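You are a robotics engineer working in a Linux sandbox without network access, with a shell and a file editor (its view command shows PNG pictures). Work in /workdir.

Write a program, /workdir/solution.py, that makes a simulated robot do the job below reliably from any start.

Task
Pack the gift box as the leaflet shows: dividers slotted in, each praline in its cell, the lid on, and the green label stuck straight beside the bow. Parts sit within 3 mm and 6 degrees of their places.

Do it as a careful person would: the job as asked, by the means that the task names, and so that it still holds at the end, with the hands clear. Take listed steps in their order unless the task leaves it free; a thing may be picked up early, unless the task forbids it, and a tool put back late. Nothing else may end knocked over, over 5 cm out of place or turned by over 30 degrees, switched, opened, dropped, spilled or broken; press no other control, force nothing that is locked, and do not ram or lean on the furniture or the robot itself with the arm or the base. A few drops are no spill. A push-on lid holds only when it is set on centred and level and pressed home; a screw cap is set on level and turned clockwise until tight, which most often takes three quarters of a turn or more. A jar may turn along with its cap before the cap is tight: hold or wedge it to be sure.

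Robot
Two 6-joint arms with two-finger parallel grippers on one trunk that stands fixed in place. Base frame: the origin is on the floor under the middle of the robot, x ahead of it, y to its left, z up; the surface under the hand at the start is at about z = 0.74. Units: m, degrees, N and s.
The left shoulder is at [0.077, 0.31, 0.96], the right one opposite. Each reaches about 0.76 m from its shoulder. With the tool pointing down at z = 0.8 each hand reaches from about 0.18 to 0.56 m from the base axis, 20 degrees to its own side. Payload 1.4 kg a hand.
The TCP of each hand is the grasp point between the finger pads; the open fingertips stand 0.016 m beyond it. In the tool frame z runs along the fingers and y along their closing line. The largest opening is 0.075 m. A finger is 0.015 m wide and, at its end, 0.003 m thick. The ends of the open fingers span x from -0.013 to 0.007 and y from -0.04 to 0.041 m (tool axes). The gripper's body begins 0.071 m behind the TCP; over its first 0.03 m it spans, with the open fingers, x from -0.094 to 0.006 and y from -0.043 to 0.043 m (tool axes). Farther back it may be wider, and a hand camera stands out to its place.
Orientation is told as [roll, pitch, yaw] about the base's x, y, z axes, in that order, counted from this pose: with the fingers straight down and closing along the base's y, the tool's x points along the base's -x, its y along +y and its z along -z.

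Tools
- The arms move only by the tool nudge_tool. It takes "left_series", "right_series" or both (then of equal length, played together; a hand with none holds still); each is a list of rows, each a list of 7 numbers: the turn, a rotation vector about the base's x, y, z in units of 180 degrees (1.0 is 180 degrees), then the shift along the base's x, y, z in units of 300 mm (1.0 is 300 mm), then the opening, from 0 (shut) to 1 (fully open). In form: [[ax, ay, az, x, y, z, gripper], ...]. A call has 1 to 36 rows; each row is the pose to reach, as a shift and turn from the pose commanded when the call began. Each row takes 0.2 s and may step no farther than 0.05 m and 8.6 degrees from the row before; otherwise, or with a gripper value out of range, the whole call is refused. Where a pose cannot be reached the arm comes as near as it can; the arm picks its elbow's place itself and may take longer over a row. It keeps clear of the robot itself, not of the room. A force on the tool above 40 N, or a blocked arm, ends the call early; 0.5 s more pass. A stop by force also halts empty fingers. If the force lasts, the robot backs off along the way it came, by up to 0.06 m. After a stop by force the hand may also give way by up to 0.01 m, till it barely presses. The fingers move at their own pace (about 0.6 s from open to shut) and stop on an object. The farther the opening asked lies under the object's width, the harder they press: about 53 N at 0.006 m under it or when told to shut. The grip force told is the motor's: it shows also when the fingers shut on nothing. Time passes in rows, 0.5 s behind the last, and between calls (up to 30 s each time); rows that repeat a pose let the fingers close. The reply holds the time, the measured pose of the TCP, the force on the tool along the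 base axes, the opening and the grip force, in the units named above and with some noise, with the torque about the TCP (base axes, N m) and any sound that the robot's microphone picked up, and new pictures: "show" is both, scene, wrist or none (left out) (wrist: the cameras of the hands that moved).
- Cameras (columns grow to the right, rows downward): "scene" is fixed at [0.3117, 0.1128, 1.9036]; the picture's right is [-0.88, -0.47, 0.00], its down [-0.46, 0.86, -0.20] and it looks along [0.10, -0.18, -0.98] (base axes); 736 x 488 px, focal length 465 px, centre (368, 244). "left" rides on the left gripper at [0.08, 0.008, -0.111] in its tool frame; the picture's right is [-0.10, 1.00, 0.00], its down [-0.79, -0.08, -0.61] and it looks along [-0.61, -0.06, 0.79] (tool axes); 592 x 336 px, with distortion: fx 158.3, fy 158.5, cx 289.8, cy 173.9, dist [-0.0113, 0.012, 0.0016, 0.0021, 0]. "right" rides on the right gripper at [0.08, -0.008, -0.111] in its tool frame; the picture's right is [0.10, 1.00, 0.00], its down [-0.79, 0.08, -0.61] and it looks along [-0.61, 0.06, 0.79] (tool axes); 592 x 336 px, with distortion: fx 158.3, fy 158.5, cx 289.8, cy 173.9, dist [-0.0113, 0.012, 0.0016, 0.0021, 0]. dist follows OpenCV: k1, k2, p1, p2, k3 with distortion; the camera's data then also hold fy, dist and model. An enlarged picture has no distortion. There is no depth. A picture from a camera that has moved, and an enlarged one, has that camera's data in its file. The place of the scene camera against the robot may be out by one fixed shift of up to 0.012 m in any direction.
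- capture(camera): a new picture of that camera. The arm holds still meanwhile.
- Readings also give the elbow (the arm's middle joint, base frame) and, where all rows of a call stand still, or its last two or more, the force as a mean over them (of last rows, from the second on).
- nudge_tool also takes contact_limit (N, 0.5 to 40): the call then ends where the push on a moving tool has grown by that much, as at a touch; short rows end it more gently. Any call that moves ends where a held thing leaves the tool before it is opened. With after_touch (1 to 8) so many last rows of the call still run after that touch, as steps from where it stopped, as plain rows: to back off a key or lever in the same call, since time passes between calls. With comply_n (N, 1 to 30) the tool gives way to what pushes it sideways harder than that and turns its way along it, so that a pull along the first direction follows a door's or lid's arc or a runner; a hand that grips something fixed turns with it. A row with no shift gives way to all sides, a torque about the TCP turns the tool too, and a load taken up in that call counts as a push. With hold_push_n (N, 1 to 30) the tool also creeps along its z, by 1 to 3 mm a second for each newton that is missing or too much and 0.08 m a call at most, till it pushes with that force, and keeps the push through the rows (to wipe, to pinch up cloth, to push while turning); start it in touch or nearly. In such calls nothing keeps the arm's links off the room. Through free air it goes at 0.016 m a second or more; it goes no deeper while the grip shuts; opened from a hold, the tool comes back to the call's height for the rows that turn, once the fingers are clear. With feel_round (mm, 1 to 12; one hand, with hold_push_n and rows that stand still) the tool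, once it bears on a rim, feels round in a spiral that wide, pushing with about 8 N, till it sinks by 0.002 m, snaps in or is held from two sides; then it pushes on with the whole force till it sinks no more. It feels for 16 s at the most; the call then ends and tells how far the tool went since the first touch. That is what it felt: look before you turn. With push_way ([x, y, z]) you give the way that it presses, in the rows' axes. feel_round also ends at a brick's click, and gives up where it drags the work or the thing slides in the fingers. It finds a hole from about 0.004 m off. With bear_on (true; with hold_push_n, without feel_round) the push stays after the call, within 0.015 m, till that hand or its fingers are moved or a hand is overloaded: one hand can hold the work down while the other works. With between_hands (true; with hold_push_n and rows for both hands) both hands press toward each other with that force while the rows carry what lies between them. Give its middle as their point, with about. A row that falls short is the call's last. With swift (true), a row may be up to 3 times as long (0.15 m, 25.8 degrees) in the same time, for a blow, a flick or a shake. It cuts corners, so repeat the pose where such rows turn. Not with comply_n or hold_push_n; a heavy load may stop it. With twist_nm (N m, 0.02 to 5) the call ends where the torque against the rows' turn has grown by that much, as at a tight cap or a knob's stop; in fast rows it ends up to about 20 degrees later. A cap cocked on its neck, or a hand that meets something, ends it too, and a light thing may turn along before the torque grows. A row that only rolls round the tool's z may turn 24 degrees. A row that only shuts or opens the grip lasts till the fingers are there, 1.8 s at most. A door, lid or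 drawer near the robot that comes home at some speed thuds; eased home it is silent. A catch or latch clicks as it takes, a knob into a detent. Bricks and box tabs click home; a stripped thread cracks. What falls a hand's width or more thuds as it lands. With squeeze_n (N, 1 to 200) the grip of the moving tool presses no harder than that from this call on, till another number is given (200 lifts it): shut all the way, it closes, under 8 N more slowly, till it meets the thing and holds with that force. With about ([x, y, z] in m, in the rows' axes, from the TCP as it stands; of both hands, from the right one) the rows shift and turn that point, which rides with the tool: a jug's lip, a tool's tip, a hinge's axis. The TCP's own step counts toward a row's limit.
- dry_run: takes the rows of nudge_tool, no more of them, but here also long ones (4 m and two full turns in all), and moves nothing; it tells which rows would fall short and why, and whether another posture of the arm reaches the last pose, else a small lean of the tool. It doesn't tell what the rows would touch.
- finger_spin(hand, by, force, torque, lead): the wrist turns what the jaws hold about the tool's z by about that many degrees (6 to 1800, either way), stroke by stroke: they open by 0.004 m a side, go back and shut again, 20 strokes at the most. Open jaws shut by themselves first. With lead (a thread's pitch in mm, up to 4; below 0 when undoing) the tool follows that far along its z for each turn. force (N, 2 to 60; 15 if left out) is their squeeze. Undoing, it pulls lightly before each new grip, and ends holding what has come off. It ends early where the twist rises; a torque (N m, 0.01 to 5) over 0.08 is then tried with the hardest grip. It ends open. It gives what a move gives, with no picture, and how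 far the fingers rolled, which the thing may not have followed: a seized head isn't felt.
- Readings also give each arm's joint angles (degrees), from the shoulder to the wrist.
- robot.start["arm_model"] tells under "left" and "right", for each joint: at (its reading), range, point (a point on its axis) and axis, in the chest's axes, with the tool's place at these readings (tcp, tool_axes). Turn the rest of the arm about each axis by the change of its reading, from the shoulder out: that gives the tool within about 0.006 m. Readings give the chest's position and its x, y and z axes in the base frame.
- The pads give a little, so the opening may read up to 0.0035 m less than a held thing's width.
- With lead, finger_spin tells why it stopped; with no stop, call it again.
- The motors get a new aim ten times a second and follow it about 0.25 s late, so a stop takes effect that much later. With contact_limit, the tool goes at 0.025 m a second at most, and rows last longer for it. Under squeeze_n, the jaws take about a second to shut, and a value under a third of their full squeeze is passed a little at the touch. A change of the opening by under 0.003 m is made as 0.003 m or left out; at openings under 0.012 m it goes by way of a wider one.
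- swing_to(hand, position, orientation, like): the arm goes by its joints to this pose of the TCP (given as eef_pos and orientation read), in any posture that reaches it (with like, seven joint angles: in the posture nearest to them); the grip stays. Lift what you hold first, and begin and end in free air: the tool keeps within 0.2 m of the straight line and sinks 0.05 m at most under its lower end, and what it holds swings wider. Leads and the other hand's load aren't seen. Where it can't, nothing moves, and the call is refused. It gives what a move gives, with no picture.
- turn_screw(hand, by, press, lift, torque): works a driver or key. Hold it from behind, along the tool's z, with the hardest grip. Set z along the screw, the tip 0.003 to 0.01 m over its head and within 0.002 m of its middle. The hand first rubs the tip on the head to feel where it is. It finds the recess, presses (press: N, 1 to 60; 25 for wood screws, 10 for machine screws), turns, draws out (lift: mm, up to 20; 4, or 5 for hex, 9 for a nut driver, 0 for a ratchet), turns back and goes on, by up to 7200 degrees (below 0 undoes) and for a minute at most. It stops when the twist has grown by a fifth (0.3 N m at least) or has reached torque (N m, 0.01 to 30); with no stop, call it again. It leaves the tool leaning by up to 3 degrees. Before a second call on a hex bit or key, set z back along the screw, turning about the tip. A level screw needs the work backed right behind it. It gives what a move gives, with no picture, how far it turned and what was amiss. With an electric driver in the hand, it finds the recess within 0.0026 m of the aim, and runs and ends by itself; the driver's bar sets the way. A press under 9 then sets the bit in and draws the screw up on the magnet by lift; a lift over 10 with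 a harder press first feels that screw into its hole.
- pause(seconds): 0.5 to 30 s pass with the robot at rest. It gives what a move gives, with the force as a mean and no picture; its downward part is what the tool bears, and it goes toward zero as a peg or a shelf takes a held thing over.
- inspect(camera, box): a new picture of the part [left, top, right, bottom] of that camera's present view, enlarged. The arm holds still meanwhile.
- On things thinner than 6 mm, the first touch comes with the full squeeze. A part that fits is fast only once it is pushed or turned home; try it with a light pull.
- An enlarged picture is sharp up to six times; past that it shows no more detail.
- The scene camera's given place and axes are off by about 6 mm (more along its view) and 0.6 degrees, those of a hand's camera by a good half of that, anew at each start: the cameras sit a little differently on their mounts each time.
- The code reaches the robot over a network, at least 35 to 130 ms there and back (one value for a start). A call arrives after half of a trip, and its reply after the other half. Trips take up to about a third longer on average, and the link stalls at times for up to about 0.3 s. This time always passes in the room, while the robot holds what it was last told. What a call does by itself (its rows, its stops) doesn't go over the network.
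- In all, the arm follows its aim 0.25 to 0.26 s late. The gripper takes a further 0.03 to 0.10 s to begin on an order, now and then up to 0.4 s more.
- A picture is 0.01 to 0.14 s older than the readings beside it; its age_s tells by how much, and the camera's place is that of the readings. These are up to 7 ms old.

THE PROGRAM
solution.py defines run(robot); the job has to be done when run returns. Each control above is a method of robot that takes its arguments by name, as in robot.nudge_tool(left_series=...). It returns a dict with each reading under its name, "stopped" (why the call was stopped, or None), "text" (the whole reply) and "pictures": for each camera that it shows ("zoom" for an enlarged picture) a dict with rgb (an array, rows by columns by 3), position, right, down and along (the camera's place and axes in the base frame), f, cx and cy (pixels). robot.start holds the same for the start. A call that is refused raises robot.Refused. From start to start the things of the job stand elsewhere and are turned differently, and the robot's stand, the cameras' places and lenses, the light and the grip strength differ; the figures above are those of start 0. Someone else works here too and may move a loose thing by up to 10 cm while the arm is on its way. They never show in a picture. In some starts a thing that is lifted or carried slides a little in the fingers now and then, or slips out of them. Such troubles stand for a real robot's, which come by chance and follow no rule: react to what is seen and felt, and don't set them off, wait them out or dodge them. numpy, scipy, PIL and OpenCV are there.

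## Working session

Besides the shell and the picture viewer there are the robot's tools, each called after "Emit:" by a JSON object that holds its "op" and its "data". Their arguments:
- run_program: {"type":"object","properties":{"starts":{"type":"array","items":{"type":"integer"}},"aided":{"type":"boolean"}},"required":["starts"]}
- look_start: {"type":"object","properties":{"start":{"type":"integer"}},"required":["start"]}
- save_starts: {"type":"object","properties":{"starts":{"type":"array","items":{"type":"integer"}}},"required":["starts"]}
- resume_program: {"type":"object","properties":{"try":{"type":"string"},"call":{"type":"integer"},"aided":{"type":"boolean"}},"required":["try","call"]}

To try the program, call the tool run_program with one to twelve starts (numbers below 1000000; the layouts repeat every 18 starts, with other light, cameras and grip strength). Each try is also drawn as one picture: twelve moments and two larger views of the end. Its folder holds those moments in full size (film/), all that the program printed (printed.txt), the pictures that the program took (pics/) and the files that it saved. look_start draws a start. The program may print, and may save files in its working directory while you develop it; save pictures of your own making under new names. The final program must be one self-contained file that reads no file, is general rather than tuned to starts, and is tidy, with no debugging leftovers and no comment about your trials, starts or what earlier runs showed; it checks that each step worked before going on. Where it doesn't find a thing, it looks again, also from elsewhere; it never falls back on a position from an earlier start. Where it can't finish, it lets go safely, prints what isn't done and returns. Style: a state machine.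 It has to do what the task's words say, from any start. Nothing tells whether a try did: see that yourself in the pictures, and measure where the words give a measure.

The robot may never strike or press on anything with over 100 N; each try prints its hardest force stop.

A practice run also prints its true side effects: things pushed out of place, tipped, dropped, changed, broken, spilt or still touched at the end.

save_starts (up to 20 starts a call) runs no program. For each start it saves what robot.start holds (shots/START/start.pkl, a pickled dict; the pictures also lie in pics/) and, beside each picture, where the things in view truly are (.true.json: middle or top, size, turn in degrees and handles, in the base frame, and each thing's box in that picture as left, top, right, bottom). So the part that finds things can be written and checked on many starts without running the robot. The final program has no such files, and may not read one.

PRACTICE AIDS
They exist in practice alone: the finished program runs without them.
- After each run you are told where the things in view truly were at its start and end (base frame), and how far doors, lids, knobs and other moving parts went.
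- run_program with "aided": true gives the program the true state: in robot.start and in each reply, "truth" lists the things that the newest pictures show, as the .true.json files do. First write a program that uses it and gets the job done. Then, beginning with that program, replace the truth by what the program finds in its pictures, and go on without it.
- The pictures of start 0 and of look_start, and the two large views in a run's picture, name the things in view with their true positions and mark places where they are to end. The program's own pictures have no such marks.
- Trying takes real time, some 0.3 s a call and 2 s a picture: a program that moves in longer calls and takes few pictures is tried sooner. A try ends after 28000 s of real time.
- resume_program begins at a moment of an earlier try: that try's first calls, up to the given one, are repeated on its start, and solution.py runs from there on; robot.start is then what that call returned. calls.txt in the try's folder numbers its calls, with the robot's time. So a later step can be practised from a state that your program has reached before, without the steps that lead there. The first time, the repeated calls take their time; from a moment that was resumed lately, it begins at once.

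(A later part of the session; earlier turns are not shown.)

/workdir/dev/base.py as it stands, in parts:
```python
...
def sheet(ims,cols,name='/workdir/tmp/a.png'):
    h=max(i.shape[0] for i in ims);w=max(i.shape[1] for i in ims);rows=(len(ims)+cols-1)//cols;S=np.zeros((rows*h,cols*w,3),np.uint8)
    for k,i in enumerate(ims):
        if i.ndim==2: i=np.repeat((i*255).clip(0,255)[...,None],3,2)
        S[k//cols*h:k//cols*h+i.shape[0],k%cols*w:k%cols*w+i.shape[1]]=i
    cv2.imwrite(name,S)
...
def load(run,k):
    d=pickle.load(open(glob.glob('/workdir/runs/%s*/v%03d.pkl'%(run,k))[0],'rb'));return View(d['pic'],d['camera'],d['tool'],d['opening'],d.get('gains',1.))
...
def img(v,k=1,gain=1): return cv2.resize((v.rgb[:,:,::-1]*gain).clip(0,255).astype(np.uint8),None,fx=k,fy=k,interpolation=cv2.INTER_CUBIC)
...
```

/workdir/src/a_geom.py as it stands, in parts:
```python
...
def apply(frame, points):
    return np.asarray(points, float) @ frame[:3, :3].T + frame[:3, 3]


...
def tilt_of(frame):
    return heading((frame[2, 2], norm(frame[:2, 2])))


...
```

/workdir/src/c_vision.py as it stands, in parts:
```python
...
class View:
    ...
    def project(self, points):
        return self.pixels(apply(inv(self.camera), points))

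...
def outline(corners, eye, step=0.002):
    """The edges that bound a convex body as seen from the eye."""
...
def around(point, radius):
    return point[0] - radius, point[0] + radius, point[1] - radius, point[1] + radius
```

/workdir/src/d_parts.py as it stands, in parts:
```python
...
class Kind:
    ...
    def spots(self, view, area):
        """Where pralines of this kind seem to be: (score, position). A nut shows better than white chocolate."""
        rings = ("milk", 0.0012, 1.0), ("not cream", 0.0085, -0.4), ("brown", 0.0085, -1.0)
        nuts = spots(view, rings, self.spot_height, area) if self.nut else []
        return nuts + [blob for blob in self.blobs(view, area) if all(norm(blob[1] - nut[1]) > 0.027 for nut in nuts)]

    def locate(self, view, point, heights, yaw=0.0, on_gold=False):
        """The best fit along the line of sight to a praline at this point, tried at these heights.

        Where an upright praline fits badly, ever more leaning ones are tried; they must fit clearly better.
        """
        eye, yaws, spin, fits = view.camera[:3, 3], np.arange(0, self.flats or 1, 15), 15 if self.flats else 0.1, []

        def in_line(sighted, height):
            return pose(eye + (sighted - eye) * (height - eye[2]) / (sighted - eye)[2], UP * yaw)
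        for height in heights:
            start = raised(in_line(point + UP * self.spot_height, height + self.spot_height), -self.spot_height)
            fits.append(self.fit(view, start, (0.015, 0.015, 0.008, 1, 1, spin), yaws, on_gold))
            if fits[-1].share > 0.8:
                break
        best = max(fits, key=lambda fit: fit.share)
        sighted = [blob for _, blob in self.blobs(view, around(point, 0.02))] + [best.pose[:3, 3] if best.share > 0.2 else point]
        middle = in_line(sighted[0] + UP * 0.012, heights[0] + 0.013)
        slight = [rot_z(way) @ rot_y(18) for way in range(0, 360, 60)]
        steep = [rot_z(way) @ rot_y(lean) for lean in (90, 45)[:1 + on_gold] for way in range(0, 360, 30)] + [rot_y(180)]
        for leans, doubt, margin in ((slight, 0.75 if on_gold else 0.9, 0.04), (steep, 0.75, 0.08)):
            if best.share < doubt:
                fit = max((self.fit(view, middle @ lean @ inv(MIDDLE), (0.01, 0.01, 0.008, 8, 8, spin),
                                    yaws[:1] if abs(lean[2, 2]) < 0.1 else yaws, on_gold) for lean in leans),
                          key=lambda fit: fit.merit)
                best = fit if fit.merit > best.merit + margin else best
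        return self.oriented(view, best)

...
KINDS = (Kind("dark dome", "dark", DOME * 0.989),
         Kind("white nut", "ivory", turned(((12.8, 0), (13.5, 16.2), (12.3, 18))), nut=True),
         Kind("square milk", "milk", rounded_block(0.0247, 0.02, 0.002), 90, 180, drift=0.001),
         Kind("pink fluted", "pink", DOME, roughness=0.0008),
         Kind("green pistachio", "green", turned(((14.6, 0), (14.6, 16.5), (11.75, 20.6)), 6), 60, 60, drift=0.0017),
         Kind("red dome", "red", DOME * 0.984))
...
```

```bash
cd /workdir && sed -n 451,873p src/h_job.py
```

```text
        if gap(before, praline.pose)[0] < 0.01:
            raise Setback("the %s praline does not come nearer" % praline.kind.name)
        return self.choose

    def look_down(self, frame, height):
        """Brings the right camera straight over a place in the box, and measures the box."""
        arm, solids = self.right, self.solids()
        leans = [(abs(tilt + 15) / 20, rot_z(turn) @ rot_y(-tilt) @ FINGERS_DOWN)
                 for turn, tilt in product((-110, -90, -70, 70, 90, 110), range(-20, 6, 5))]
        above = cheapest([(cost, frame @ pose(UP * height - apply(lean, arm.mount[:3, 3])) @ lean) for cost, lean in leans],
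                         lambda tool: self.cost(arm, self.known[BOX] @ tool, CELL_OPENING, solids), "look into the box")
        self.hover(arm, BOX, lambda: self.known[BOX] @ above)

    def look_at(self, kind, place):
        """Looks straight down at a place in the box. Returns a praline that shows there, in the box's frame."""
        self.look_down(place, 0.165)
        frame = self.known[BOX] @ place
        view = self.right.look(apply(frame, cuboid(*Praline.size)), 0.018)
        fit = kind.locate(view, frame[:3, 3], [frame[2, 3]], yaw_of(frame), True)
        for _, point in kind.spots(view, around(frame[:3, 3], 0.02)) if fit.share < 0.6 else ():
            other = kind.locate(view, point, frame[2, 3] + np.array([0, 0.016, 0.024]), yaw_of(frame))
            fit = other if other.share > fit.share else fit
        LOG("look at", kind.name, "%.2f t%d" % (fit.share, tilt_of(fit.pose)), V(inv(frame) @ fit.pose))  #DEV
        return Praline(kind).lay(inv(self.known[BOX]) @ fit.pose) if fit.share > 0.5 else None

    def search_box(self, kinds):
        """Looks for a stray praline of these kinds in the cells and on top of them. Returns the next state."""
        self.right.grip = 1.0
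        self.look_down(np.eye(4), 0.21)
        box = self.known[BOX]
        view = self.right.look(apply(box, BOX.corners), 0.03)
        floor = cuboid(0.01, 0.01, 0.0)
        taken = [cell.pose for cell in CELLS if cell not in self.packed
                 and view.sample(view.mask("gold"), view.project(apply(box @ cell.pose, floor))[None]).mean() < 0.5]
        for kind in kinds:
            sighted = [shift(*apply(inv(box), point)[:2], FLOOR) for _, point in kind.spots(view, around(box[:3, 3], 0.13))]
            known = taken + [cell.pose for cell in self.packed if cell.kind is kind]
            for place in taken + [place for place in sighted if all(gap(place, other)[0] > 0.012 for other in known)
                                  and (np.abs(place[:2, 3]) < np.array(BOX.size[:2]) / 2 + 0.005).all()]:
                stray = self.look_at(kind, place)
                cell = stray and seat_of(stray)
                if stray and not cell:
                    return partial(self.lift_stray, stray)
                if cell and cell not in self.packed:
                    self.unchecked.append(cell if cell.kind is kind else Praline(kind, cell.pose))
                    self.lost = None
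                    return self.choose
        return None

    def search_praline(self):
        """Looks for missing pralines: in the box, where one was lost, and then all over the table."""
        def count():
            return sum(praline.kind in wanted for praline in self.loose + self.packed)
        wanted = [self.lost[0].kind] if self.lost else list(self.open_cells())
        before, state = count(), self.search_box(wanted)
        if state:
            return state
        for point in ([self.lost[1]] if self.lost else []) + list(LOOKOUTS[Praline]):
            self.note_pralines(self.overview(self.arm_for(point), point))
            if count() > before:
                self.lost = None
                return self.choose
        self.lost = None
        raise Setback("a praline is not to be seen")

    def lift_stray(self, stray):
        """Takes a praline out of the box that has toppled or lies on top of the others."""
        arm, solids, place, frame = self.right, self.solids(), stray.pose, self.known[BOX] @ stray.pose
        body, options = apply(stray.lean, stray.kind.body), []
        for direction in np.r_[stray.directions(0), np.arange(0, 360, 90) - yaw_of(place)]:
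            across = body @ rot_z(direction)[:3, 1]
            for tilt, height, margin, slide in product((0, 15), np.arange(0.004, 0.017, 0.003), (0.001, 0.002, 0.004, 0.007),
                                                       (0, -0.004, 0.004)):
                missed = np.ptp(across) - np.ptp(across[body[:, 2] > height + 0.001])
                grip = rot_z(direction) @ shift(slide, (across.min() + across.max()) / 2) @ round_grip(0, tilt, height)
                options.append(((np.ptp(across) + height + abs(slide)) / 0.008 + missed / 0.001 + 0.002 / margin,
                                grip, np.ptp(across) + 2 * margin))
        grip, opening = cheapest(options, lambda grip, opening: self.cell_cost(frame @ grip) + crowding(
            clearance(frame @ grip, hand_spheres(opening), solids) + 0.001, 0.003), "get a praline out of the box")
        LOG("stray", V(place), V(grip), opening)  #DEV
        self.approach(arm, BOX, place @ grip, opening)
        stray.pose = self.known[BOX] @ place
        self.grasp(arm, stray, grip)
        self.lost = None
        self.unchecked += [cell for cell in self.packed if gap(cell.pose, place)[0] < 0.036 and cell not in self.unchecked]
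        arm.line(raised(arm.pose, 0.03), step=0.005, free=False)
        return self.choose

    def stage_praline(self):
        """Sets the praline down on a free spot, upright and turned so that the right hand can pack it."""
        load, solids = self.load, self.solids()
        arm, praline = load.arm, load.thing
        lean = rot_y(-righting(load.held)[1]) @ FINGERS_DOWN
        body = apply(lean @ load.held, praline.kind.body)
        lowest = min(body[:, 2].min(), apply(lean, hand_spheres(0)[:, :3])[:, 2].min() - 0.002)
        setting = shift(*-body[:, :2].mean(0), -lowest) @ lean

        def land(tool):
            praline.lay(tool @ load.held).pose[2, 3] = TABLE
            praline.lean = praline.lean if praline.toppled else np.eye(4)
            return praline

        def cost(tool):
            total = self.cost(arm, tool, PRALINE_OPENING, solids)
            return total if np.isinf(total) or land(tool).toppled else total + self.packing_grip(self.right, praline)[0]
        points = np.array([(x, y, TABLE) for x, y in product(np.arange(0.25, 0.5, 0.03), np.arange(-0.06, 0.16, 0.03))])
        rooms = np.min([solid.distance(points) for solid in solids[1:]], axis=0) - Praline.size[0] / 2
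        tool = cheapest([(norm(point[:2] - STAGE) / 0.1 + crowding(room, 0.045) + abs(turn) / 100,
                          pose(point, UP * (arm.model.azimuth(point) + turn)) @ setting)
                         for point, room in zip(points, rooms) for turn in range(-90, 91, 15 if praline.kind.flats else 30)],
                        cost, "set a praline down", 0.4)
        LOG("stage", V(tool @ load.held), righting(load.held))  #DEV
        self.travel(arm, raised(tool, 0.012), 0.79)
        arm.line(raised(tool, 0.002), step=0.004, free=False)
        land(arm.pose).staged = True
        self.let_go(arm, PRALINE_OPENING, 0.03)
        self.loose.append(praline)
        return self.choose

    def place_praline(self):
        """Looks at the box and at the praline in the fingers, and sets the praline into its cell."""
        load, arm, kind = self.load, self.right, self.load.thing.kind
        cell = self.open_cells()[kind]

        def tool(height, inward=0.0):
            """The praline this high over its cell's floor, and this far toward the long divider."""
            aim = -self.drift - (0, kind.drift + np.sign(cell.pose[1, 3]) * inward)
            return load.tool(self.known[BOX] @ shift(*aim, height) @ load.goal)
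        self.hover(arm, BOX, lambda: tool(BOX_HEIGHT + 0.004, 0.002))
        frame = load.pose @ inv(load.goal) @ cell.pose
        view, spread = arm.look(apply(frame, cuboid(*Praline.size)), 0.02), (0.0005, 0.004, 0.0007, 3, 0.3, 2 if kind.flats else 0.1)
        fit = max((kind.fit(view, frame, spread, on_gold=on_gold) for on_gold in (False, True)), key=lambda fit: fit.share)
        LOG("in hand %.2f" % fit.share, V(inv(frame) @ fit.pose))  #DEV
        if fit.share > 0.55:
            # Small readings are half noise.
            slip = apply(inv(frame), fit.pose[:3, 3])
            load.held = inv(arm.pose) @ at(apply(frame, slip - np.clip(slip / 2, -0.0008, 0.0008)), load.pose)
        arm.settle(tool(BOX_HEIGHT + 0.001, 0.002), 0.001, 0.002, 5)
        arm.line(tool(0.023, 0.002), tool(0.019), tool(0.0045), step=0.003)
        arm.settle(tool(0.0035), 0.0006, 0.0015)
        LOG("release", V(inv(self.known[BOX] @ cell.pose) @ load.pose), TRUE(self, cell))  #DEV
        if gap(arm.pose, tool(0.0035))[0] > 0.004:
            raise Setback("the %s praline does not go into its cell" % kind.name)
        # A wider opening would wedge the fingers in the cell.
        self.let_go(arm, CELL_OPENING)
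        self.unchecked.append(cell)
        return partial(self.check_praline, learn=0.3)

    def check_praline(self, learn=0.0):
        """Looks straight down into a cell. What a praline just set in is off by corrects the aim for the next."""
        cell = self.unchecked[0]
        praline = self.look_at(cell.kind, cell.pose)
        self.packed = [other for other in self.packed if other is not cell]
        if not (praline and seat_of(praline)):
            self.lost = self.unchecked.pop(0), apply(self.known[BOX], cell.pose[:3, 3])
            if praline:
                return partial(self.lift_stray, praline)
            raise Setback("the %s praline is not in its cell" % cell.kind.name)
        off = inv(cell.pose) @ praline.pose
        turn = wrap(yaw_of(off), cell.kind.period) if cell.kind.period else 0
        LOG("check", cell.kind.name, V(off), TRUE(self, cell))  #DEV
        self.drift += learn * np.clip(off[:2, 3], -0.002, 0.002)
        if cell not in CELLS or abs(turn) > 40:
            return partial(self.lift_praline, off)
        if norm(off[:2, 3]) > min(0.0021 + 0.0002 * self.tries[cell], 0.0028) or abs(turn) > 4:
            return partial(self.centre_praline, off)
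        self.packed.append(self.unchecked.pop(0))
        return self.choose

    def pinch_in_cell(self, off):
        """Takes the praline that is being checked by its top. Returns the tool's pose in its frame."""
        arm, cell = self.right, self.unchecked[0]
        turn = wrap(yaw_of(off), cell.kind.flats) if cell.kind.flats else 0
        # The end walls are higher than the dividers and leave the fingers less room.
        end = np.trunc(cell.pose[0, 3] / (2 * PITCH))
        frame = cell.pose @ pose((np.clip(0.6 * off[0, 3], -0.0008, 0.0008) - 0.0007 * end, off[1, 3], 0), UP * turn)
        grip = cheapest(cell_grips(CELL_GRIP + 0.0015), lambda grip: self.cell_cost(self.known[BOX] @ frame @ grip),
                        "reach into a cell")
        self.approach(arm, BOX, frame @ grip, CELL_OPENING - 0.002 * abs(end))
        pinch(arm, Praline.size[0], "praline", PRALINE_SQUEEZE)
        reached = inv(self.known[BOX] @ frame) @ arm.pose
        LOG("in cell", V(reached @ inv(grip)))  #DEV
        return at((grip[0, 3], *reached[1:3, 3]), grip)

    def centre_praline(self, off):
        """Moves a praline that sits badly to the middle of its cell."""
        cell = self.unchecked[0]
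        self.tries[cell] += 1
        if self.tries[cell] > 4:
            self.tries[cell] = 3
            raise Setback("the %s praline does not stay in the middle of its cell" % cell.kind.name)
        grip = self.pinch_in_cell(off)
        self.right.settle(self.known[BOX] @ shift(*-(self.drift + (0, cell.kind.drift)) / 2, 0.0005) @ cell.pose @ grip, 0.0005, 0.0012)
        self.let_go(self.right, self.right.opening + 0.004)
        return self.check_praline

    def lift_praline(self, off):
        """Takes a praline out of a cell in which it does not belong as it is."""
        arm, grip = self.right, self.pinch_in_cell(off)
        kind = self.unchecked.pop(0).kind
        turn = yaw_of(off) - wrap(yaw_of(off), kind.flats) if kind.flats else 0
        self.load = Load(arm, Praline(kind, arm.pose @ inv(grip)), inv(grip) @ rot_z(turn))
        arm.line(raised(arm.pose, 0.03), step=0.005, free=False)
        return self.choose

    # ------------------------------------------------------------------------ lid

    def take_lid(self):
        """Takes the lid by the ends of its bow, in a way that also suits the box."""
        arm, lid, solids = self.right, self.find(LID), self.solids(LID)
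        grips = [(tilt / 40, round_grip(direction, tilt, LID_HEIGHT + 0.002), rot_z(flip) @ LID_SEAT)
                 for direction, tilt, flip in product((-90, 90), range(9, 56, 3), (0, 180))]
        grip, seat = cheapest(grips, lambda grip, seat: self.cost(arm, lid @ grip, FULL_OPENING, solids)
                              + arm.model.strain(self.known[BOX] @ seat @ grip), "take the lid")
        LOG("lid grip", V(grip))  #DEV
        self.approach(arm, LID, grip, FULL_OPENING)
        pinch(arm, BOW, "bow", 25)
        self.load = Load(arm, LID, inv(arm.pose) @ self.known[LID], seat)
        arm.line(raised(arm.pose, 0.02), step=0.004, free=False)
        return self.set_lid

    def set_lid(self):
        """Hooks a far corner of the lid over the box, draws the box into line with it and lowers the rest."""
        arm, load = self.right, self.load
        ways = -np.sign(apply(inv(load.held), arm.mount[:3, 3])[1]) * np.ones(2)
        corner = np.r_[ways * (np.array(LID.size[:2]) / 2 - LID_WALL), 0]

        def tool(draw, depth, rises=(0, 0)):
            """Millimetres: how far the corner is drawn in and lies under the rim, and the other corners over it."""
            place = np.r_[ways * (np.array(BOX.size[:2]) / 2 - draw / 1e3), BOX_HEIGHT - LID_SEAT[2, 3] - depth / 1e3]
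            slopes = np.degrees(np.array(rises) / 2e3 / corner[:2])
            return load.tool(self.known[BOX] @ load.goal @ pose(place, (-slopes[1], slopes[0], 0)) @ pose(-corner))
        self.hover(arm, BOX, lambda: tool(-5, -70, (12, 12)))
        fit = track(arm.look(apply(load.pose, LID.corners), 0.015), lid_edges, load.pose, (0.002, 0.006, 0.006, 6, 1, 1))
        LOG("lid in hand %.2f" % fit.share, V(inv(load.pose) @ fit.pose))  #DEV
        if fit.share < LID.share:
            raise Setback("the lid is not seen clearly in the fingers")
        load.held = inv(arm.pose) @ fit.pose
        arm.line(tool(-5, -6, (12, 12)), step=0.01)
        arm.settle(tool(-5, -4, (12, 12)), 0.001, tries=3)
        arm.line(tool(-5, 8, (12, 12)), tool(2, 8, (12, 12)), step=0.002, free=False)
        arm.line(tool(3, 7, (0, 12)), tool(4, 6), step=0.001, free=False)
        arm.line(tool(3.5, 13), tool(3.5, 21), step=0.002, free=False)
        seated = load.pose
        height = (inv(self.known[BOX] @ load.goal) @ seated)[2, 3]
        LOG("lid rel", V(inv(self.known[BOX] @ load.goal) @ seated), arm.readings["right_ft_force"])  #DEV
        if height > 0.0035:
            raise Setback("the lid stands %.0f mm high" % (height * 1e3))
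        arm.line(load.tool(seated), free=False)
        self.known[LID], self.known[PACKAGE] = seated, seated @ inv(load.goal)
        self.let_go(arm, FULL_OPENING, 0.06)
        return self.check_lid

    def check_lid(self):
        """The ribbon must lie where a lid that is right down on the box has it."""
        view = self.right.look(apply(self.known[PACKAGE], PACKAGE.corners))
        self.measure(self.right, PACKAGE, view)
        seat = self.known[PACKAGE] @ LID_SEAT
        fit = track(view, ribbon_edges, seat, (0.003, 0.002, 0.004, 2, 0.5, 0.5))
        LOG("ribbon %.2f" % fit.share, V(inv(seat) @ fit.pose))  #DEV
        if fit.share < 0.4 or gap(seat, fit.pose)[0] > 0.004:
            self.known[BOX] = self.known.pop(PACKAGE)
            raise Setback("the lid does not sit right")
        del self.known[BOX], self.known[LID]
        self.closed = True
        return self.choose

    # ------------------------------------------------------------------------ label

    def take_label(self):
        """Pinches the end that sticks out of the dispenser and peels the label off upward."""
        arm = self.left
        self.travel(arm, self.viewpoint(arm, self.find(LABEL)[:3, 3], 0.07, 20))
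        self.measure(arm, LABEL)
        label = self.known[LABEL] = level(self.known[LABEL])
        grip = cheapest([(abs(pitch - 12) / 20, label_grip(pitch)) for pitch in range(8, 29, 4)],
                        lambda grip: arm.model.strain(label @ grip) + arm.model.strain(label @ grip @ shift(z=-0.035)),
                        "reach the label")
        arm.grip = LABEL_OPENING / FULL_OPENING
        self.travel(arm, label @ grip @ shift(z=-0.035), 0.84)
        fit = track(arm.look(apply(label, LABEL.corners), 0.025), label_edges, label, [0.004] * 3 + [0.7] * 3, (20, 10, 4, 2))
        LOG("label %.2f" % fit.share, V(inv(label) @ fit.pose), V(grip))  #DEV
        if fit.share < 0.3:
            raise Setback("the label is not where it was")
        target = at(fit.pose[:3, 3], label) @ grip
        arm.line(target, step=0.005)
        arm.settle(target, 0.001, 0.001, 6)
        if gap(arm.pose, target)[0] > 0.003 or arm.close() > 0.002:
            raise Setback("the fingers missed the label")
        self.load = Load(arm, LABEL, inv(label_grip(0)))
        arm.line(raised(arm.pose, 0.03), raised(arm.pose, 0.05), step=0.003, free=False)
        return self.aim_label

    def label_tool(self, height, back=0.0):
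        """The left tool with the label sloping down to its far edge, which is this high over its place."""
        far = self.known[PACKAGE] @ self.label_place @ LABEL_FRONT
        return self.load.tool(far @ shift(-back, 0, height) @ rot_y(LABEL_SLOPE) @ inv(LABEL_FRONT))

    def watch_label(self):
        point = apply(self.known[PACKAGE] @ self.label_place, (0.015, 0, 0))
        self.travel(self.right, self.viewpoint(self.right, point, 0.1, 15, 10), 0.87, alone=False)

    def measure_package(self):
        """Measures the closed box, and by the ribbon how the lid lies within its play. Returns the picture."""
        view = self.right.look(apply(self.known[PACKAGE], PACKAGE.corners))
        self.measure(self.right, PACKAGE, view)
        fit = track(view, ribbon_edges, self.known[PACKAGE] @ LID_SEAT, (0.001, 0.0007, 0.0002, 0.1, 0.1, 0.1), (6, 3, 2))
        LOG("ribbon %.2f" % fit.share, V(inv(self.known[PACKAGE] @ LID_SEAT) @ fit.pose))  #DEV
        if fit.share < 0.4:
            raise Setback("the lid does not sit right")
        self.known[PACKAGE] = fit.pose @ inv(LID_SEAT)
        return view

    def aim_label(self):
        """Steered by the right camera, brings the label's far edge just above its place."""
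        arm, eye, load = self.left, self.right, self.load

        def strain(place):
            self.label_place = place
            return arm.model.strain(self.label_tool(0))
        self.label_place = cheapest([(0, rot_z(flip) @ LABEL_PLACE) for flip in (0, 180)], strain, "bring the label to the lid")
        self.travel(arm, self.label_tool(0.03), 0.84)
        self.watch_label()
        for height in (0.01, 0.003, 0.003, 0.003, 0.003, 0.003):
            self.measure_package()
            fit = track(eye.look(apply(load.pose, LABEL.corners), 0.02), label_edges, load.pose,
                        [0.01] * 3 + [3] * 3, (60, 30, 12, 6, 3, 2))
            LOG("label in hand %.2f" % fit.share, V(inv(load.pose) @ fit.pose))  #DEV
            if fit.share < LABEL.share:
                self.load = load if fit.share > 0.1 else None
                raise Setback("the label is not seen clearly in the fingers")
            load.held = inv(arm.pose) @ fit.pose
            off = inv(self.known[PACKAGE] @ self.label_place @ LABEL_FRONT) @ load.pose @ LABEL_FRONT
            LOG("off", V(off))  #DEV
            if norm(off[:2, 3]) < 0.0012 and off[2, 3] < 0.005:
                return self.lay_label
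            arm.settle(self.label_tool(height), 0.0005, 0.001)
        raise Setback("the label does not come over its place")

    def lay_label(self):
        """Lowers the label step by step. Its far edge slides ahead as it bends, and is steered onto its place."""
        arm, eye, load = self.left, self.right, self.load
        for height, back in ((-0.002, 0.001), (-0.005, 0.0012), (-0.007, 0.0008), *[(-0.007, 0)] * 4):
            arm.settle(self.label_tool(height, back), 0.0004, 0.001)
            view = self.measure_package()
            far = self.known[PACKAGE] @ self.label_place @ LABEL_FRONT
            fit = track(view, label_front_edges, far @ rot_y(12), (0.003, 0.003, 0.0002, 0.5, 10, 2), (12, 6, 3, 2))
            off, supposed = (inv(far) @ fit.pose)[:2, 3], (inv(far) @ load.pose @ LABEL_FRONT)[:2, 3]
            LOG("far edge %.2f" % fit.share, V(inv(far) @ fit.pose), supposed * 1e3)  #DEV
            if fit.share < 0.5:
                raise Setback("the label's edge is not seen clearly")
            if height <= -0.007 and norm(off) < 0.0007:
                break
            load.held = inv(arm.pose) @ far @ shift(*(off - supposed)) @ inv(far) @ load.pose
        down, *away = [self.label_tool(*way) for way in ((-0.014, 0.0015), (-0.011, 0.0015), (-0.011, 0.028), (0.02, 0.07))]
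        # The label's glue holds on to the lower finger, so the other hand keeps the label down.
        self.dab(0.023)
        arm.line(down, step=0.002, free=False)
        arm.grip, self.load, self.label_laid = 0.012 / FULL_OPENING, None, True
        arm.line(*away[:2], step=0.002, free=False)
        arm.line(away[2], step=0.008)
        return self.press_label

    def dab(self, *spots):
        """Presses the right fingertips on the label at these places along it, and stays on the last one."""
        arm, place = self.right, self.known[PACKAGE] @ self.label_place
        grip = cheapest([(0, plate_grip(0, 0, 25, turn)) for turn in (0, 180)],
                        lambda grip: arm.model.strain(place @ grip), "press the label") @ shift(-0.006, 0, -0.001)
        arm.grip = DAB_OPENING / FULL_OPENING
        for spot in spots:
            tool = place @ shift(spot) @ grip
            arm.line(raised(arm.pose, 0.008), raised(tool, 0.006), step=0.008)
            arm.settle(raised(tool, 0.004), 0.001, 0.002, 2)
            depth = 0.006
            for _ in range(3):
                arm.line(raised(tool, -depth), step=0.003, free=False)
                reached = tool[2, 3] - arm.pose[2, 3]
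                if depth - reached > 0.004:
                    break
                depth = reached + 0.006
            LOG("dab", V(inv(place) @ arm.pose @ inv(grip)), arm.readings["right_ft_force"])  #DEV

    def press_label(self):
        arm = self.right
        self.dab(0.008, -0.008, -0.023)
        arm.line(raised(arm.pose, 0.015), raised(arm.pose, 0.04), step=0.008)
        arm.grip = 1.0
        self.park(self.left)
        return self.check_label

    def check_label(self):
        self.watch_label()
        view = self.measure_package()
        place = self.known[PACKAGE] @ self.label_place
        fit = track(view, label_edges, place, (0.005, 0.005, 0.002, 0.5, 0.5, 5), (30, 12, 6, 3, 2))
        LOG("final %.2f" % fit.share, V(inv(place) @ fit.pose))  #DEV
        FINAL(self)  #DEV
        distance, angle = gap(place, fit.pose)
        if fit.share < LABEL.share:
            raise Setback("the label is not seen on the lid")
        if distance > 0.003 or angle > 6:
            print("The label is stuck %.1f mm and %.0f degrees off its place." % (distance * 1e3, angle))
        self.labelled = True
        return self.choose


def run(robot):
    robot = WATCH(robot)  #DEV
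    job = Packer(robot)
    state, setbacks = job.start, Counter()
    job, state = RESUME(robot, job, state)  #DEV
    while state:
        CHECKPOINT(robot, job, state)  #DEV
        try:
            state = state()
        except (Setback, robot.Refused) as trouble:
            LOG("SETBACK", trouble)  #DEV
            stage = len(job.undone())
            setbacks[stage] += 1
            if setbacks[stage] == ATTEMPTS:
                print("Giving up:", trouble)
            state = job.recover if setbacks[stage] < ATTEMPTS else job.finish if setbacks[stage] < ATTEMPTS + 2 else None
    print("Not done: " + ", ".join(job.undone()) if job.undone() else "The gift box is packed.")
```

```bash
cd /workdir && cat src/g_cell.py
```

```text
# ---------------------------------------------------------------------------- the workplace

WORK_AREA = (0.2, 0.84, -0.72, 0.55)
PRALINE_AREA = (0.2, 0.84, -0.3, 0.55)
TRAVEL_HEIGHTS = (0.79, 0.8, 0.81, 0.82, 0.84, 0.87, 0.91)
# Where on the table the cameras are aimed, in this order, to search for each thing.
LOOKOUTS = {BOX: ((0.44, -0.12), (0.33, -0.25), (0.45, 0.05), (0.55, -0.2)),
            RACK: ((0.52, -0.42), (0.44, -0.52), (0.6, -0.32)),
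            LID: ((0.6, -0.08), (0.5, -0.2), (0.6, 0.08), (0.38, 0.05)),
            PACKAGE: ((0.36, -0.14), (0.44, -0.04), (0.4, -0.26)),
            LABEL: ((0.52, 0.38), (0.44, 0.44), (0.58, 0.28)),
            Praline: ((0.52, 0.26), (0.36, 0.32), (0.36, 0.08), (0.5, 0.08), (0.66, 0.2), (0.6, 0.0),
                      (0.46, 0.0), (0.3, -0.03), (0.46, -0.2), (0.28, -0.25), (0.26, 0.18), (0.6, 0.4))}


def grounded(frame):
    """A measured frame, lifted onto the table if the arm's sag makes it seem to lie lower."""
    return raised(frame, max(TABLE - frame[2, 3], 0))


def resting_pose(arm):
    return arm.facing((0.3, 0.4 * arm.model.side, 0.95), 10)


@dataclass
class Load:
    """What a hand holds: the thing, its frame in the tool's frame and where it is meant to go."""
    arm: Arm
    thing: object
    held: np.ndarray
    goal: object = None

    def __post_init__(self):
        self.width = self.arm.opening

    @property
    def present(self):
        return self.arm.grip == 0 and self.arm.opening > 0.6 * self.width - 0.0003

    @property
    def pose(self):
        return self.arm.pose @ self.held

    def tool(self, frame):
        return frame @ inv(self.held)


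class Workplace:
    """The two arms, what they know of the things on the table, and how they look and get about."""

    def __init__(self, robot):
        readings = dict(robot.start)
        self.left, self.right = Arm(robot, readings, "left"), Arm(robot, readings, "right")
        self.known = {}
        self.loose, self.packed, self.slotted = [], [], []
        self.parked, self.load, self.missing = set(), None, None

    def solids(self, *without):
        """Everything that the hands must keep clear of, but for the things named."""
        def whole(shape, frame):
            if shape is BOX:
                return box_walls(frame)
            if shape is LABEL:
                return [Solid(at((*apply(frame, (0.038, 0, 0))[:2], TABLE), frame), (0.14, 0.12, DISPENSER_HEIGHT))]
            extra = [Solid(frame, (BOW, 0.02, shape.size[2] + 0.02))] if shape in (LID, PACKAGE) else []
            return [Solid(frame, shape.size)] + extra
        solids = [TABLE_TOP, ROBOT_BASE]
        for shape, frame in self.known.items():
            solids += whole(shape, frame) if shape not in without else []
        for divider in DIVIDERS:
            holder, frame = (BOX, divider.place) if divider in self.slotted else (RACK, divider.slot)
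            if holder in self.known and holder not in without and divider not in without:
                solids.append(Solid(self.known[holder] @ frame, divider.size))
        frames = [praline.pose for praline in self.loose if praline not in without]
        frames += [self.known[BOX] @ cell.pose for cell in self.packed if BOX in self.known and cell not in without]
        return solids + [Solid(frame, Praline.size, 0.0145) for frame in frames]

    def cost(self, arm, tool, opening, solids, wanted=0.012):
        strain = arm.model.strain(tool)
        return strain if np.isinf(strain) else strain + crowding(clearance(tool, hand_spheres(opening), solids), wanted)

    def travel(self, arm, target, lowest=0.81, alone=True):
        """Goes up, across by the joints and down again, as low as the hand and its load stay clear."""
        if alone:
            self.park(self.right if arm is self.left else self.left)
        self.parked.discard(arm.name)
        spheres, solids, start = hand_spheres(round(arm.opening, 3)), self.solids(), arm.pose
        if self.load and self.load.arm is arm:
            spheres, solids = np.vstack([spheres, footprint(self.load.thing, self.load.held)]), self.solids(self.load.thing)
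        for height in [height for height in TRAVEL_HEIGHTS if height >= lowest]:
            above, over = (raised(end, max(height - end[2, 3], 0)) for end in (start, target))
            up, down = arm.model.line(start, above, 0.02), arm.model.line(over, target, 0.02)
            count = int(max(np.abs(down[0] - up[-1]).max() / 5, gap(above, over)[0] / 0.04)) + 1
            across = np.linspace(up[-1], arm.model.line(over, over, 1)[0], count + 1)
            if min(clearance(arm.model.forward(q), spheres, solids) for q in across) > 0.012:
                break
        arm.follow([*up, *across[1:], *down])

    def park(self, arm):
        if arm.name not in self.parked:
            self.travel(arm, resting_pose(arm), 0.84, alone=False)
            self.parked.add(arm.name)

    def viewpoint(self, arm, point, distance, tilt=0, turn=0):
        """A pose from which the camera sees a point this far ahead of the fingers."""
        solids = self.solids()
        options = [(extra / 30, arm.facing(point, tilt + extra, turn) @ shift(z=-distance)) for extra in range(0, 64, 4)]
        return cheapest(options, lambda tool: self.cost(arm, tool, FULL_OPENING, solids, 0.04), "look from there")

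    def overview(self, arm, point, distance=0.24):
        """Goes to take a wide picture of the table around a point."""
        self.travel(arm, self.viewpoint(arm, (*point[:2], TABLE), distance))
        return arm.look(apply(arm.pose, [(x, y, 0.24) for x in (0.1, -0.14) for y in (-0.27, 0.27)]), 0)

    def arm_for(self, point):
        return self.left if point[1] > 0.04 and self.left.calibrated else self.right

    def recognise(self, view, shape, area, yaw=0):
        """The fit of a thing that stands somewhere in this area, if the picture shows it."""
        score, guess = search(view, shape.pattern, area, np.arange(-90, 90, 4) + yaw)
        guess = raised(guess, DISPENSER_HEIGHT if shape is LABEL else 0)
        fit = track(view, shape.edges, guess, [0.015] * 3 + [4] * 3, (24, 12, 6, 3, 2))
        LOG("recognise", shape.name, "%.2f %.2f" % (score, fit.share), V(fit.pose))  #DEV
        return fit if fit.share > shape.share and score + 0.6 * fit.share > 0.82 else None

    def find(self, shape):
        """Searches the table for a thing, beginning where it was last seen."""
        last = self.known.get(shape)
        for point in ([] if last is None else [last[:2, 3]]) + list(LOOKOUTS[shape]):
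            view = self.overview(self.arm_for(point), point)
            fit = self.recognise(view, shape, WORK_AREA, 0 if last is None else yaw_of(last))
            if fit:
                self.known[shape], self.missing = level(fit.pose), None
                return self.known[shape]
        raise Setback("the %s is not to be seen" % shape.name)

    def measure(self, arm, shape, view=None):
        """Measures a known thing from where the arm is. Returns how far it is from where it was."""
        last = self.known[shape]
        view = view or arm.look(apply(last, shape.corners))
        fit = track(view, shape.edges, last, [0.005] * 3 + [1.5] * 3, (16, 8, 4, 2, 2))
        LOG("measure", shape.name, "%.2f" % fit.share, V(fit.pose))  #DEV
        if fit.share < 0.55 or gap(fit.pose, last)[0] > 0.005:
            afresh = self.recognise(view, shape, around(last[:3, 3], 0.12), yaw_of(last))
            fit = afresh if afresh and afresh.share > fit.share + 0.1 else fit
        if fit.share < shape.share:
            self.missing = shape
            raise Setback("the %s is not where it was" % shape.name)
        self.known[shape], self.missing = fit.pose, None
        return norm(apply(fit.pose, shape.corners) - apply(last, shape.corners), axis=1).max()

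    def hover(self, arm, shape, target):
        """Goes to target(), a pose that depends on where a thing is, until a look shows the thing there."""
        for _ in range(5):
            self.travel(arm, target())
            if self.measure(arm, shape) < 0.008:
                return
        raise Setback("the %s keeps moving" % shape.name)

    def approach(self, arm, shape, grip, opening):
        """Brings the open fingers to a grip on a known thing, after a last look from just above."""
        arm.grip = opening / FULL_OPENING
        self.hover(arm, shape, lambda: raised(self.known[shape] @ grip, 0.03))
        target = self.known[shape] @ grip
        arm.line(raised(target, 0.016), step=0.008)
        arm.settle(raised(target, 0.016), 0.003, 0.004, 3)
        arm.line(raised(target, 0.001), step=0.004)
        arm.settle(target, 0.001, 0.0012, 4)

    def let_go(self, arm, opening, rise=0.04):
        if self.load and not self.load.present:
            raise Setback("the hand has lost what it held")
        self.load, width = None, arm.opening
        arm.open_to(max(opening, width + LEAST_OPENING))
        LOG("opened", width, arm.opening)  #DEV
        if arm.opening < width + LEAST_OPENING / 2:
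            arm.open_to(width + 2 * LEAST_OPENING)
        arm.line(raised(arm.pose, 0.015), raised(arm.pose, rise), step=0.008)

    def note_pralines(self, view, area=PRALINE_AREA):
        """Brings the list of loose pralines up to date for the part of the table in this picture."""
        def shown(point):
            pixels = view.project(cuboid(0.04, 0.04, 0.025) + point)
            return (area[0] < point[0] - 0.01 < area[1] - 0.02 and area[2] < point[1] - 0.01 < area[3] - 0.02
                    and view.holds(pixels, 4).all() and view.sample(view.clear, pixels[None]).all())
        solids = [Solid(frame, (*shape.size[:2], 1)) for shape, frame in self.known.items() if shape in (BOX, RACK)]
        fresh = []
        for _, point, kind in sorted(((*spot, kind) for kind in KINDS for spot in kind.spots(view, area)),
                                     key=lambda spot: -spot[0]):
            if (all(solid.distance(point[None])[0] > 0.006 for solid in solids)
                    and all(norm(point - other.pose[:3, 3]) > 0.02 for other in fresh)):
                same = [old for old in self.loose if old.kind is kind and norm(point - old.pose[:3, 3]) < 0.018]
                fresh.append(same[0] if same and same[0] not in fresh else Praline(kind, pose(point)))
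        self.loose = fresh + [old for old in self.loose if not shown(old.pose[:3, 3])
                              and all(gap(old.pose, new.pose)[0] > 0.022 for new in fresh)]

    def measure_praline(self, arm, praline):
        """Measures a loose praline from close by. Returns how far it is from where it was."""
        last, kind = praline.pose, praline.kind
        view = arm.look(apply(last, cuboid(*praline.size)), 0.03)
        near = [point for _, point in kind.spots(view, around(last[:3, 3], 0.04))]
        point = min(near, key=lambda point: norm(point - last[:3, 3]), default=last[:3, 3])
        heights = last[2, 3] + np.array([0, 0.005, -0.005, 0.012, -0.012])
        fit = kind.locate(view, point, heights, yaw_of(last))
        LOG("praline", kind.name, len(near), "%.2f t%d" % (fit.share, tilt_of(fit.pose)), V(fit.pose))  #DEV
        if fit.share < 0.45:
            self.loose.remove(praline)
            self.note_pralines(self.overview(arm, last[:2, 3], 0.2))
            raise Setback("the %s praline is not where it was" % kind.name)
        return gap(praline.lay(fit.pose).pose, last)[0]

    def calibrate(self, arm):
        """Learns the arm's camera and joints from its own fingers and from five looks at the box."""
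        side = arm.model.side
        arm.open_to(FULL_OPENING)
        self.travel(arm, at((0.36, 0.1 * side, 1.0), rot_y(-15) @ FINGERS_DOWN))
        balance_colours(arm)
        for point in ((0.25, 0.22), (0.27, 0.36), (0.26, 0.08), (0.3, 0.48)):
            self.travel(arm, at((point[0], point[1] * side, 0.88), FINGERS_DOWN))
            if calibrate_mount(arm):
                break
        else:
            raise Setback("the fingertips are not seen clearly")
        first = BOX not in self.known
        box = self.find(BOX) if first else self.known[BOX]
        box, sightings = at((*box[:2, 3], TABLE), level(box)), []
        for tilt, turn in ((10, 0), (30, -50), (5, 55), (35, 35), (5, -35)):
            self.travel(arm, self.viewpoint(arm, box[:3, 3], 0.21, tilt, turn) @ shift(x=0.03))
            view = arm.look(apply(box, BOX.corners), 0.03)
            fit = self.recognise(view, BOX, around(box[:3, 3], 0.12), yaw_of(box))
            if fit:
                sightings.append((arm.model.inverse(view.tool) - arm.offsets, inv(view.tool) @ fit.pose, fit.covariance))
        if len(sightings) >= 4:
            box, error = calibrate_joints(arm, sightings, box, (0.03, 0.03, 5) if first else (0.003, 0.003, 0.5))
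            LOG("calibrated", arm.name, arm.offsets, V(box), "%.1f" % (error * 1e3))  #DEV
            self.known[BOX], arm.calibrated = box, error < 0.004
        if not arm.calibrated:
            raise Setback("the looks at the box do not agree")
```

```bash
cd /workdir && cat tmp/tilt2.py && cat tmp/tilt3.py && cat tmp/pr.sh tmp/sum.sh && cat dev/trace.py
```

```text
exec(open('/workdir/dev/base.py').read())
O=pickle.load(open('/workdir/tmp/closeviews.pkl','rb')); print(len(O)); seen=set(); n=0; T0=time.time()
for run,k,ki,p,sh,t in O:
    key=(run,tuple(t['centre']))
    if key in seen: continue
    seen.add(key); kind=KINDS[ki]; v=load(run,k); t0=time.time(); last=np.array(p[:3])/1e3; n+=1
    near=[q for _,q in kind.spots(v,around(last,.04))]; point=min(near,key=lambda q:norm(q-last),default=last)
    f=kind.locate(v,point,.74+np.array([0,.005,-.005,.012,-.012]),p[5])
    if abs(tilt_of(f.pose)-t['tilt'])>7 or f.share<.7:
        print(run[-3:],k,kind.name[:5],'true t%d'%t['tilt'],'old %.2f'%sh,'new %.2f t%d z%.1f'%(f.share,tilt_of(f.pose),apply(f.pose,(0,0,.0105))[2]*1e3-t['centre'][2]*1e3),'%.1fs'%(time.time()-t0))
print(n,time.time()-T0)
exec(open('/workdir/dev/base.py').read())
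ims=[]
def show(v,kind,f):
    im=img(v,1,1.3); rows=outline(kind.body,apply(inv(f.pose),v.camera[:3,3]),.001)
    for q in v.project(apply(f.pose,rows[:,:3])): im[int(np.clip(q[1],0,335)),int(np.clip(q[0],0,591))]=(0,255,0)
    ims.append(im[:,120:470])
cases=[('035_start105',k,0,p,0) for k,p in ((489,(485,71)),(535,(478,20)),(542,(481,15)),(554,(501,23)),(565,(323,45)),(567,(320,41)))]+[('035_start105',587,0,None,1),('035_start106',447,4,None,1),('035_start106',461,4,None,1),('035_start105',732,4,None,1),('035_start105',687,1,None,1)]
O=pickle.load(open('/workdir/tmp/closeviews.pkl','rb')); cases+=[(o[0],o[1],o[2],o[3][:2],0) for o in O if o[0].endswith('t41') and o[1]==267]
for run,k,ki,p,g in cases:
    v=load(run,k); kind=KINDS[ki]
    if p is None:
        r=v.camera[:3,:3]@np.r_[(v.size/2-v.centre)/v.focal,1]; c=v.camera[:3,3]; last=c+r*(.752-c[2])/r[2]; last[2]=.74
    else: last=np.array([*p,740])/1e3
    near=[q for _,q in kind.spots(v,around(last,.04))]; point=min(near,key=lambda q:norm(q-last),default=last)
    t0=time.time(); f=kind.locate(v,point,.74+np.array([0.004] if g else [0,.005,-.005,.012,-.012]),0,g)
    print(run,k,kind.name,len(near),'%.2f t%d'%(f.share,tilt_of(f.pose)),apply(f.pose,(0,0,.01))*1e3,'%.1f'%(time.time()-t0)); show(v,kind,f)
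sheet(ims,4)
#!/bin/bash
# pr.sh run_start : condensed praline story
grep "SETB\|LAID\|DROP\|\] praline\|\] take \|look at\|stray\|\] check \|raked" /workdir/runs/$1/log.txt | python3 -c "
import sys,re
out=''
for l in sys.stdin:
    l=l.strip(); n=l[1:l.index(']')]; l=l[l.index(']')+2:]
    m=re.match(r'praline (\w+) \w+ (\d) ([\d.]+) t(\d+) \[([-\d.]+), ([-\d.]+), ([-\d.]+)',l)
    if m: out+=' %s:%s %s/t%s@%d,%d'%(n,m[1][:3],m[3][1:] if m[3]<'1' else '1',m[4],float(m[5]),float(m[6]))+('(0sp)' if m[2]=='0' else ''); continue
    m=re.match(r'take (\w)\w+ (\w+)_grip ([\d.]+)',l)
    if m: out+=' >%s.%s %s'%(m[1],m[2][:4],m[3]); continue
    m=re.match(r'look at (\w+) \w+ ([\d.]+) t(\d+)',l)
    if m: out+=' %s:look %s %s/t%s'%(n,m[1][:3],m[2],m[3]); continue
    m=re.match(r'check \w+ \w+ \[([-\d.]+), ([-\d.]+),.*, ([-\d.]+)\] ?(.*)',l)
    if m: out+=' chk %s,%s,%s %s\n'%(m[1],m[2],m[3],m[4].replace(\"('TRUE', \",'T').replace(' ','')); continue
    if l.startswith('SETB'): out+=' %s:!!%s\n'%(n,l[8:70].replace(' praline','').replace('the ','')); continue
    out+=' '+l.split()[0]
print(out)"
#!/bin/bash
# sum.sh run [pattern]
for d in /workdir/runs/$1_start*; do echo "== $(basename $d)"; grep "SETB\|DROP\|${2:-check \|stray\|raked\|in cell\|final\|lid rel}" $d/log.txt | sed "s/, 0\.0\|, -0\.0//g; s/SETBACK/!!/; s/; the commanded.*//; s/ praline//" | cut -c1-150; done


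# ---- dev only
import pickle, time, os, io
np.set_printoptions(precision=2, suppress=True, linewidth=200)
VIEWS = []; COUNT = [0]; DEV = {}
def NOTE_VIEW(view, picture, gains):
    view.index = DEV['robot'].calls
    pickle.dump(dict(pic={k: v for k, v in picture.items()}, camera=view.camera, tool=view.tool, opening=view.opening, gains=gains), open('v%03d.pkl' % view.index, 'wb'))
def TRACE(view, points, found, misses, seen):
    im = view.rgb[:, :, ::-1].clip(0,255).astype(np.uint8).copy()
    for q, m in zip(found, misses): im[int(round(q[1])), int(round(q[0]))] = (0, 255, 0) if abs(m) < .9 else (255, 0, 255)
    COUNT[0] += 1; cv2.imwrite('t%03d_%03d.jpg' % (view.index, COUNT[0]), im, [1, 93])
def V(T): return np.round(as_vector(T) * ([1e3] * 3 + [1] * 3), 1).tolist()
def LOG(*a):
    with open('log.txt', 'a') as f: print('[%d]' % DEV['robot'].calls, *a, file=f)
class WATCH:
    def __init__(self, robot): self.inner, self.calls, self.start, self.Refused = robot, 0, robot.start, robot.Refused; DEV['robot'] = self
    def __getattr__(self, name):
        def call(**k):
            self.calls += 1; r = getattr(self.inner, name)(**k)
            if r.get('stopped'): LOG('STOPPED', r['stopped'])
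            if r.get('truth'): DEV['truth'] = r['truth']; pickle.dump(r['truth'], open('truth%03d.pkl' % self.calls, 'wb'))
            for line in r['text'].splitlines():
                if not line.startswith(('time_s', 'left_', 'right_', 'chest', 'left joints allow', 'right joints allow', 'taken')) and name != 'inspect': LOG('TEXT', line[:200])
            return r
        return call
def FIXED():
    d = {k: v for k, v in globals().items() if isinstance(v, (Shape, Divider))}
    d.update({'K%d' % i: v for i, v in enumerate(KINDS)}); d.update({'C%d' % i: v for i, v in enumerate(CELLS)}); d.update({'S%d' % i: v for i, v in enumerate(SHORT_DIVIDERS)})
    d.update({k: v for k, v in globals().items() if isinstance(v, type) and v.__module__ == Shape.__module__}); d['robot'] = DEV['robot']
    return d
def CHECKPOINT(robot, job, state):
    ids = {id(v): k for k, v in FIXED().items()}
    class P(pickle.Pickler):
        def persistent_id(self, o): return ids.get(id(o))
    name = getattr(state, 'func', state).__name__
    DEV['state'] = name; DEV.setdefault('visits', Counter())[name] += 1
    LOG('STATE', name, job.left.readings.get('time_s'), round(time.time() - DEV.setdefault('t0', time.time())))
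    with open('ck%03d.pkl' % robot.calls, 'wb') as f: P(f, 2).dump((job, name, robot.calls))
def RESUME(robot, job, state):
    if not os.path.exists('/workdir/dev/resume.txt') or robot.start.get('time_s') == 0: return job, state
    fixed = FIXED()
    class U(pickle.Unpickler):
        def persistent_load(self, k): return fixed[k]
    path, *name = open('/workdir/dev/resume.txt').read().split()
    old, was, robot.calls = U(open(path, 'rb')).load()
    old.left.readings.update({k: v for k, v in robot.start.items() if k.startswith(('left_', 'right_', 'time'))})
    for k, v in job.__dict__.items(): old.__dict__.setdefault(k, v)
    return old, getattr(old, name[0] if name else was)
def SHOT(arm, points, border=.01): return arm.look(points, border)
def SCENE(job, P, size):
    r = DEV['robot']
    if 'scene' not in DEV: DEV['scene'] = View(r.capture(camera='scene')['pictures']['scene'])
    v = DEV['scene']; u = v.project(P); w = max(30, .65 * size * v.focal / norm(P - v.camera[:3, 3])); u = np.clip(u, [w, w * .663], v.size - [w, w * .663])
    p = r.inspect(camera='scene', box=[int(x) for x in (u[0] - w, u[1] - w * .663, u[0] + w, u[1] + w * .663)])['pictures']['zoom']
    cv2.imwrite('s%03d.png' % r.calls, p['rgb'][:, :, ::-1])
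def FINAL(self):
    SCENE(self, self.known[PACKAGE][:3, 3], .25)
def TRUE(self, cell):
    t = DEV.get('truth')
    if not t: return ''
    box = [x for x in t if x['name'] == 'praline box']
    if not box: return ''
    pts = [x['centre'] for x in t if 'divider' in x['name'] or x['name'] == 'praline box']
    yaw = box[0]['yaw']; yaw += 180 * (abs(wrap(yaw - yaw_of(self.known[BOX]))) > 90)
    if abs(wrap(yaw - yaw_of(self.known[BOX]))) < 1: yaw += np.clip(wrap(yaw_of(self.known[BOX]) - yaw), -.5, .5)
    B = pose(np.mean(pts, 0) if len(pts) == 7 else box[0]['centre'], UP * yaw) @ cell.pose
    for x in t:
        p = apply(inv(B), x['centre'])
        if cell.kind.name in x['name'] and norm(p[:2]) < .02: return 'TRUE', (p[:2] * 1e3).round(1).tolist(), x['tilt'], round(wrap(x['yaw'] - yaw, 90 if cell.kind.flats == 90 else 60))
    return ''
```

```bash
cd /workdir && cat > tmp/t18.py <<'E'
exec(open('/workdir/dev/base.py').read())
ims=[]
def show(v,kind,f):
    im=img(v,1,1.3); rows=outline(kind.body,apply(inv(f.pose),v.camera[:3,3]),.001)
    for q in v.project(apply(f.pose,rows[:,:3])): im[int(np.clip(q[1],0,335)),int(np.clip(q[0],0,591))]=(0,255,0)
    ims.append(im[:,120:470])
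import re,glob
for run,k in (('038_start106',399),('038_start106',401),('038_start93',398),('038_start93',400),('038_start93',415),('038_start93',241),('038_start106',518)):
    L=[l for l in open('/workdir/runs/%s/log.txt'%run) if l.startswith('[%d] praline'%k)]
    if not L: print(run,k,'none'); continue
    m=re.match(r'\[\d+\] praline (\w+) \w+ (\d) ([\d.]+) t(\d+) \[([-\d.]+), ([-\d.]+), ([-\d.]+)',L[0])
    kind=[x for x in KINDS if x.name.startswith(m[1])][0]; last=np.array([float(m[5]),float(m[6]),740])/1e3
    v=load(run,k)
    near=[q for _,q in kind.spots(v,around(last,.04))]; point=min(near,key=lambda q:norm(q-last),default=last)
    t0=time.time(); f=kind.locate(v,point,.74+np.array([0,.005,-.005,.012,-.012]),0)
    print(run,k,kind.name,'was',m[3],m[4],'now %.2f t%d merit %.2f'%(f.share,tilt_of(f.pose),f.merit),apply(f.pose,(0,0,.01))*1e3,'%.1f'%(time.time()-t0)); show(v,kind,f)
sheet(ims,4)
E
sed -i 's/(steep, 0.75, 0.08)/(steep, 0.75 if on_gold else 0.9, 0.08)/' src/d_parts.py && head -20 dev/base.py && python3 tmp/t18.py
```

```text
# loads the src modules into the caller's namespace: exec(open('/workdir/dev/base.py').read())
import glob,pickle,json,sys,time
for _f in sorted(glob.glob('/workdir/src/*.py')): exec(compile(open(_f).read(),_f,'exec'))
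np.set_printoptions(precision=2,suppress=True,linewidth=200)
LAST={}
def TRACE(view,points,found,misses,seen): LAST.update(view=view,points=points,found=found,misses=misses,seen=seen)
def drawn(k=1,box=None):
    im=cv2.resize(LAST['view'].rgb[:,:,::-1].clip(0,255).astype(np.uint8),None,fx=k,fy=k,interpolation=cv2.INTER_CUBIC)
    for q,m in zip(LAST['found'],LAST['misses']): cv2.circle(im,tuple(int(round(c)) for c in (q+.5)*k-.5),1 if k>1 else 0,(0,255,0) if abs(m)<.9 else (255,0,255),-1)
    return im if box is None else im[box[1]*k:box[3]*k,box[0]*k:box[2]*k]
def read_pose(rd,h):
    r,p,y=rd[h+'_orientation']; return at(rd[h+'_eef_pos'],rot_z(y)@rot_y(p)@rot_x(r)@FINGERS_DOWN)
def sheet(ims,cols,name='/workdir/tmp/a.png'):
    h=max(i.shape[0] for i in ims);w=max(i.shape[1] for i in ims);rows=(len(ims)+cols-1)//cols;S=np.zeros((rows*h,cols*w,3),np.uint8)
    for k,i in enumerate(ims):
        if i.ndim==2: i=np.repeat((i*255).clip(0,255)[...,None],3,2)
        S[k//cols*h:k//cols*h+i.shape[0],k%cols*w:k%cols*w+i.shape[1]]=i
    cv2.imwrite(name,S)
def NOTE_VIEW(v,p,g): pass
def LOG(*a): pass
038_start106 399 pink fluted was 0.83 20 now 1.00 t92 merit 1.49 [316.87   2.95 754.49] 1.3
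038_start106 401 pink fluted was 0.80 21 now 1.00 t92 merit 1.49 [316.6    3.2  754.28] 1.8
038_start93 398 pink fluted was 0.78 0 now 0.97 t92 merit 1.30 [322.53 117.81 757.33] 1.9
038_start93 400 pink fluted was 0.78 0 now 0.94 t96 merit 1.36 [321.79 120.29 754.71] 1.8
038_start93 415 pink fluted was 0.68 80 now 0.96 t93 merit 1.43 [319.63 118.5  754.88] 1.9
038_start93 241 square milk was 0.81 16 now 1.00 t89 merit 1.50 [325.09  31.17 753.13] 3.6
038_start106 518 white nut was 0.78 23 now 0.79 t23 merit 1.29 [629.73 262.19 749.37] 1.7
```

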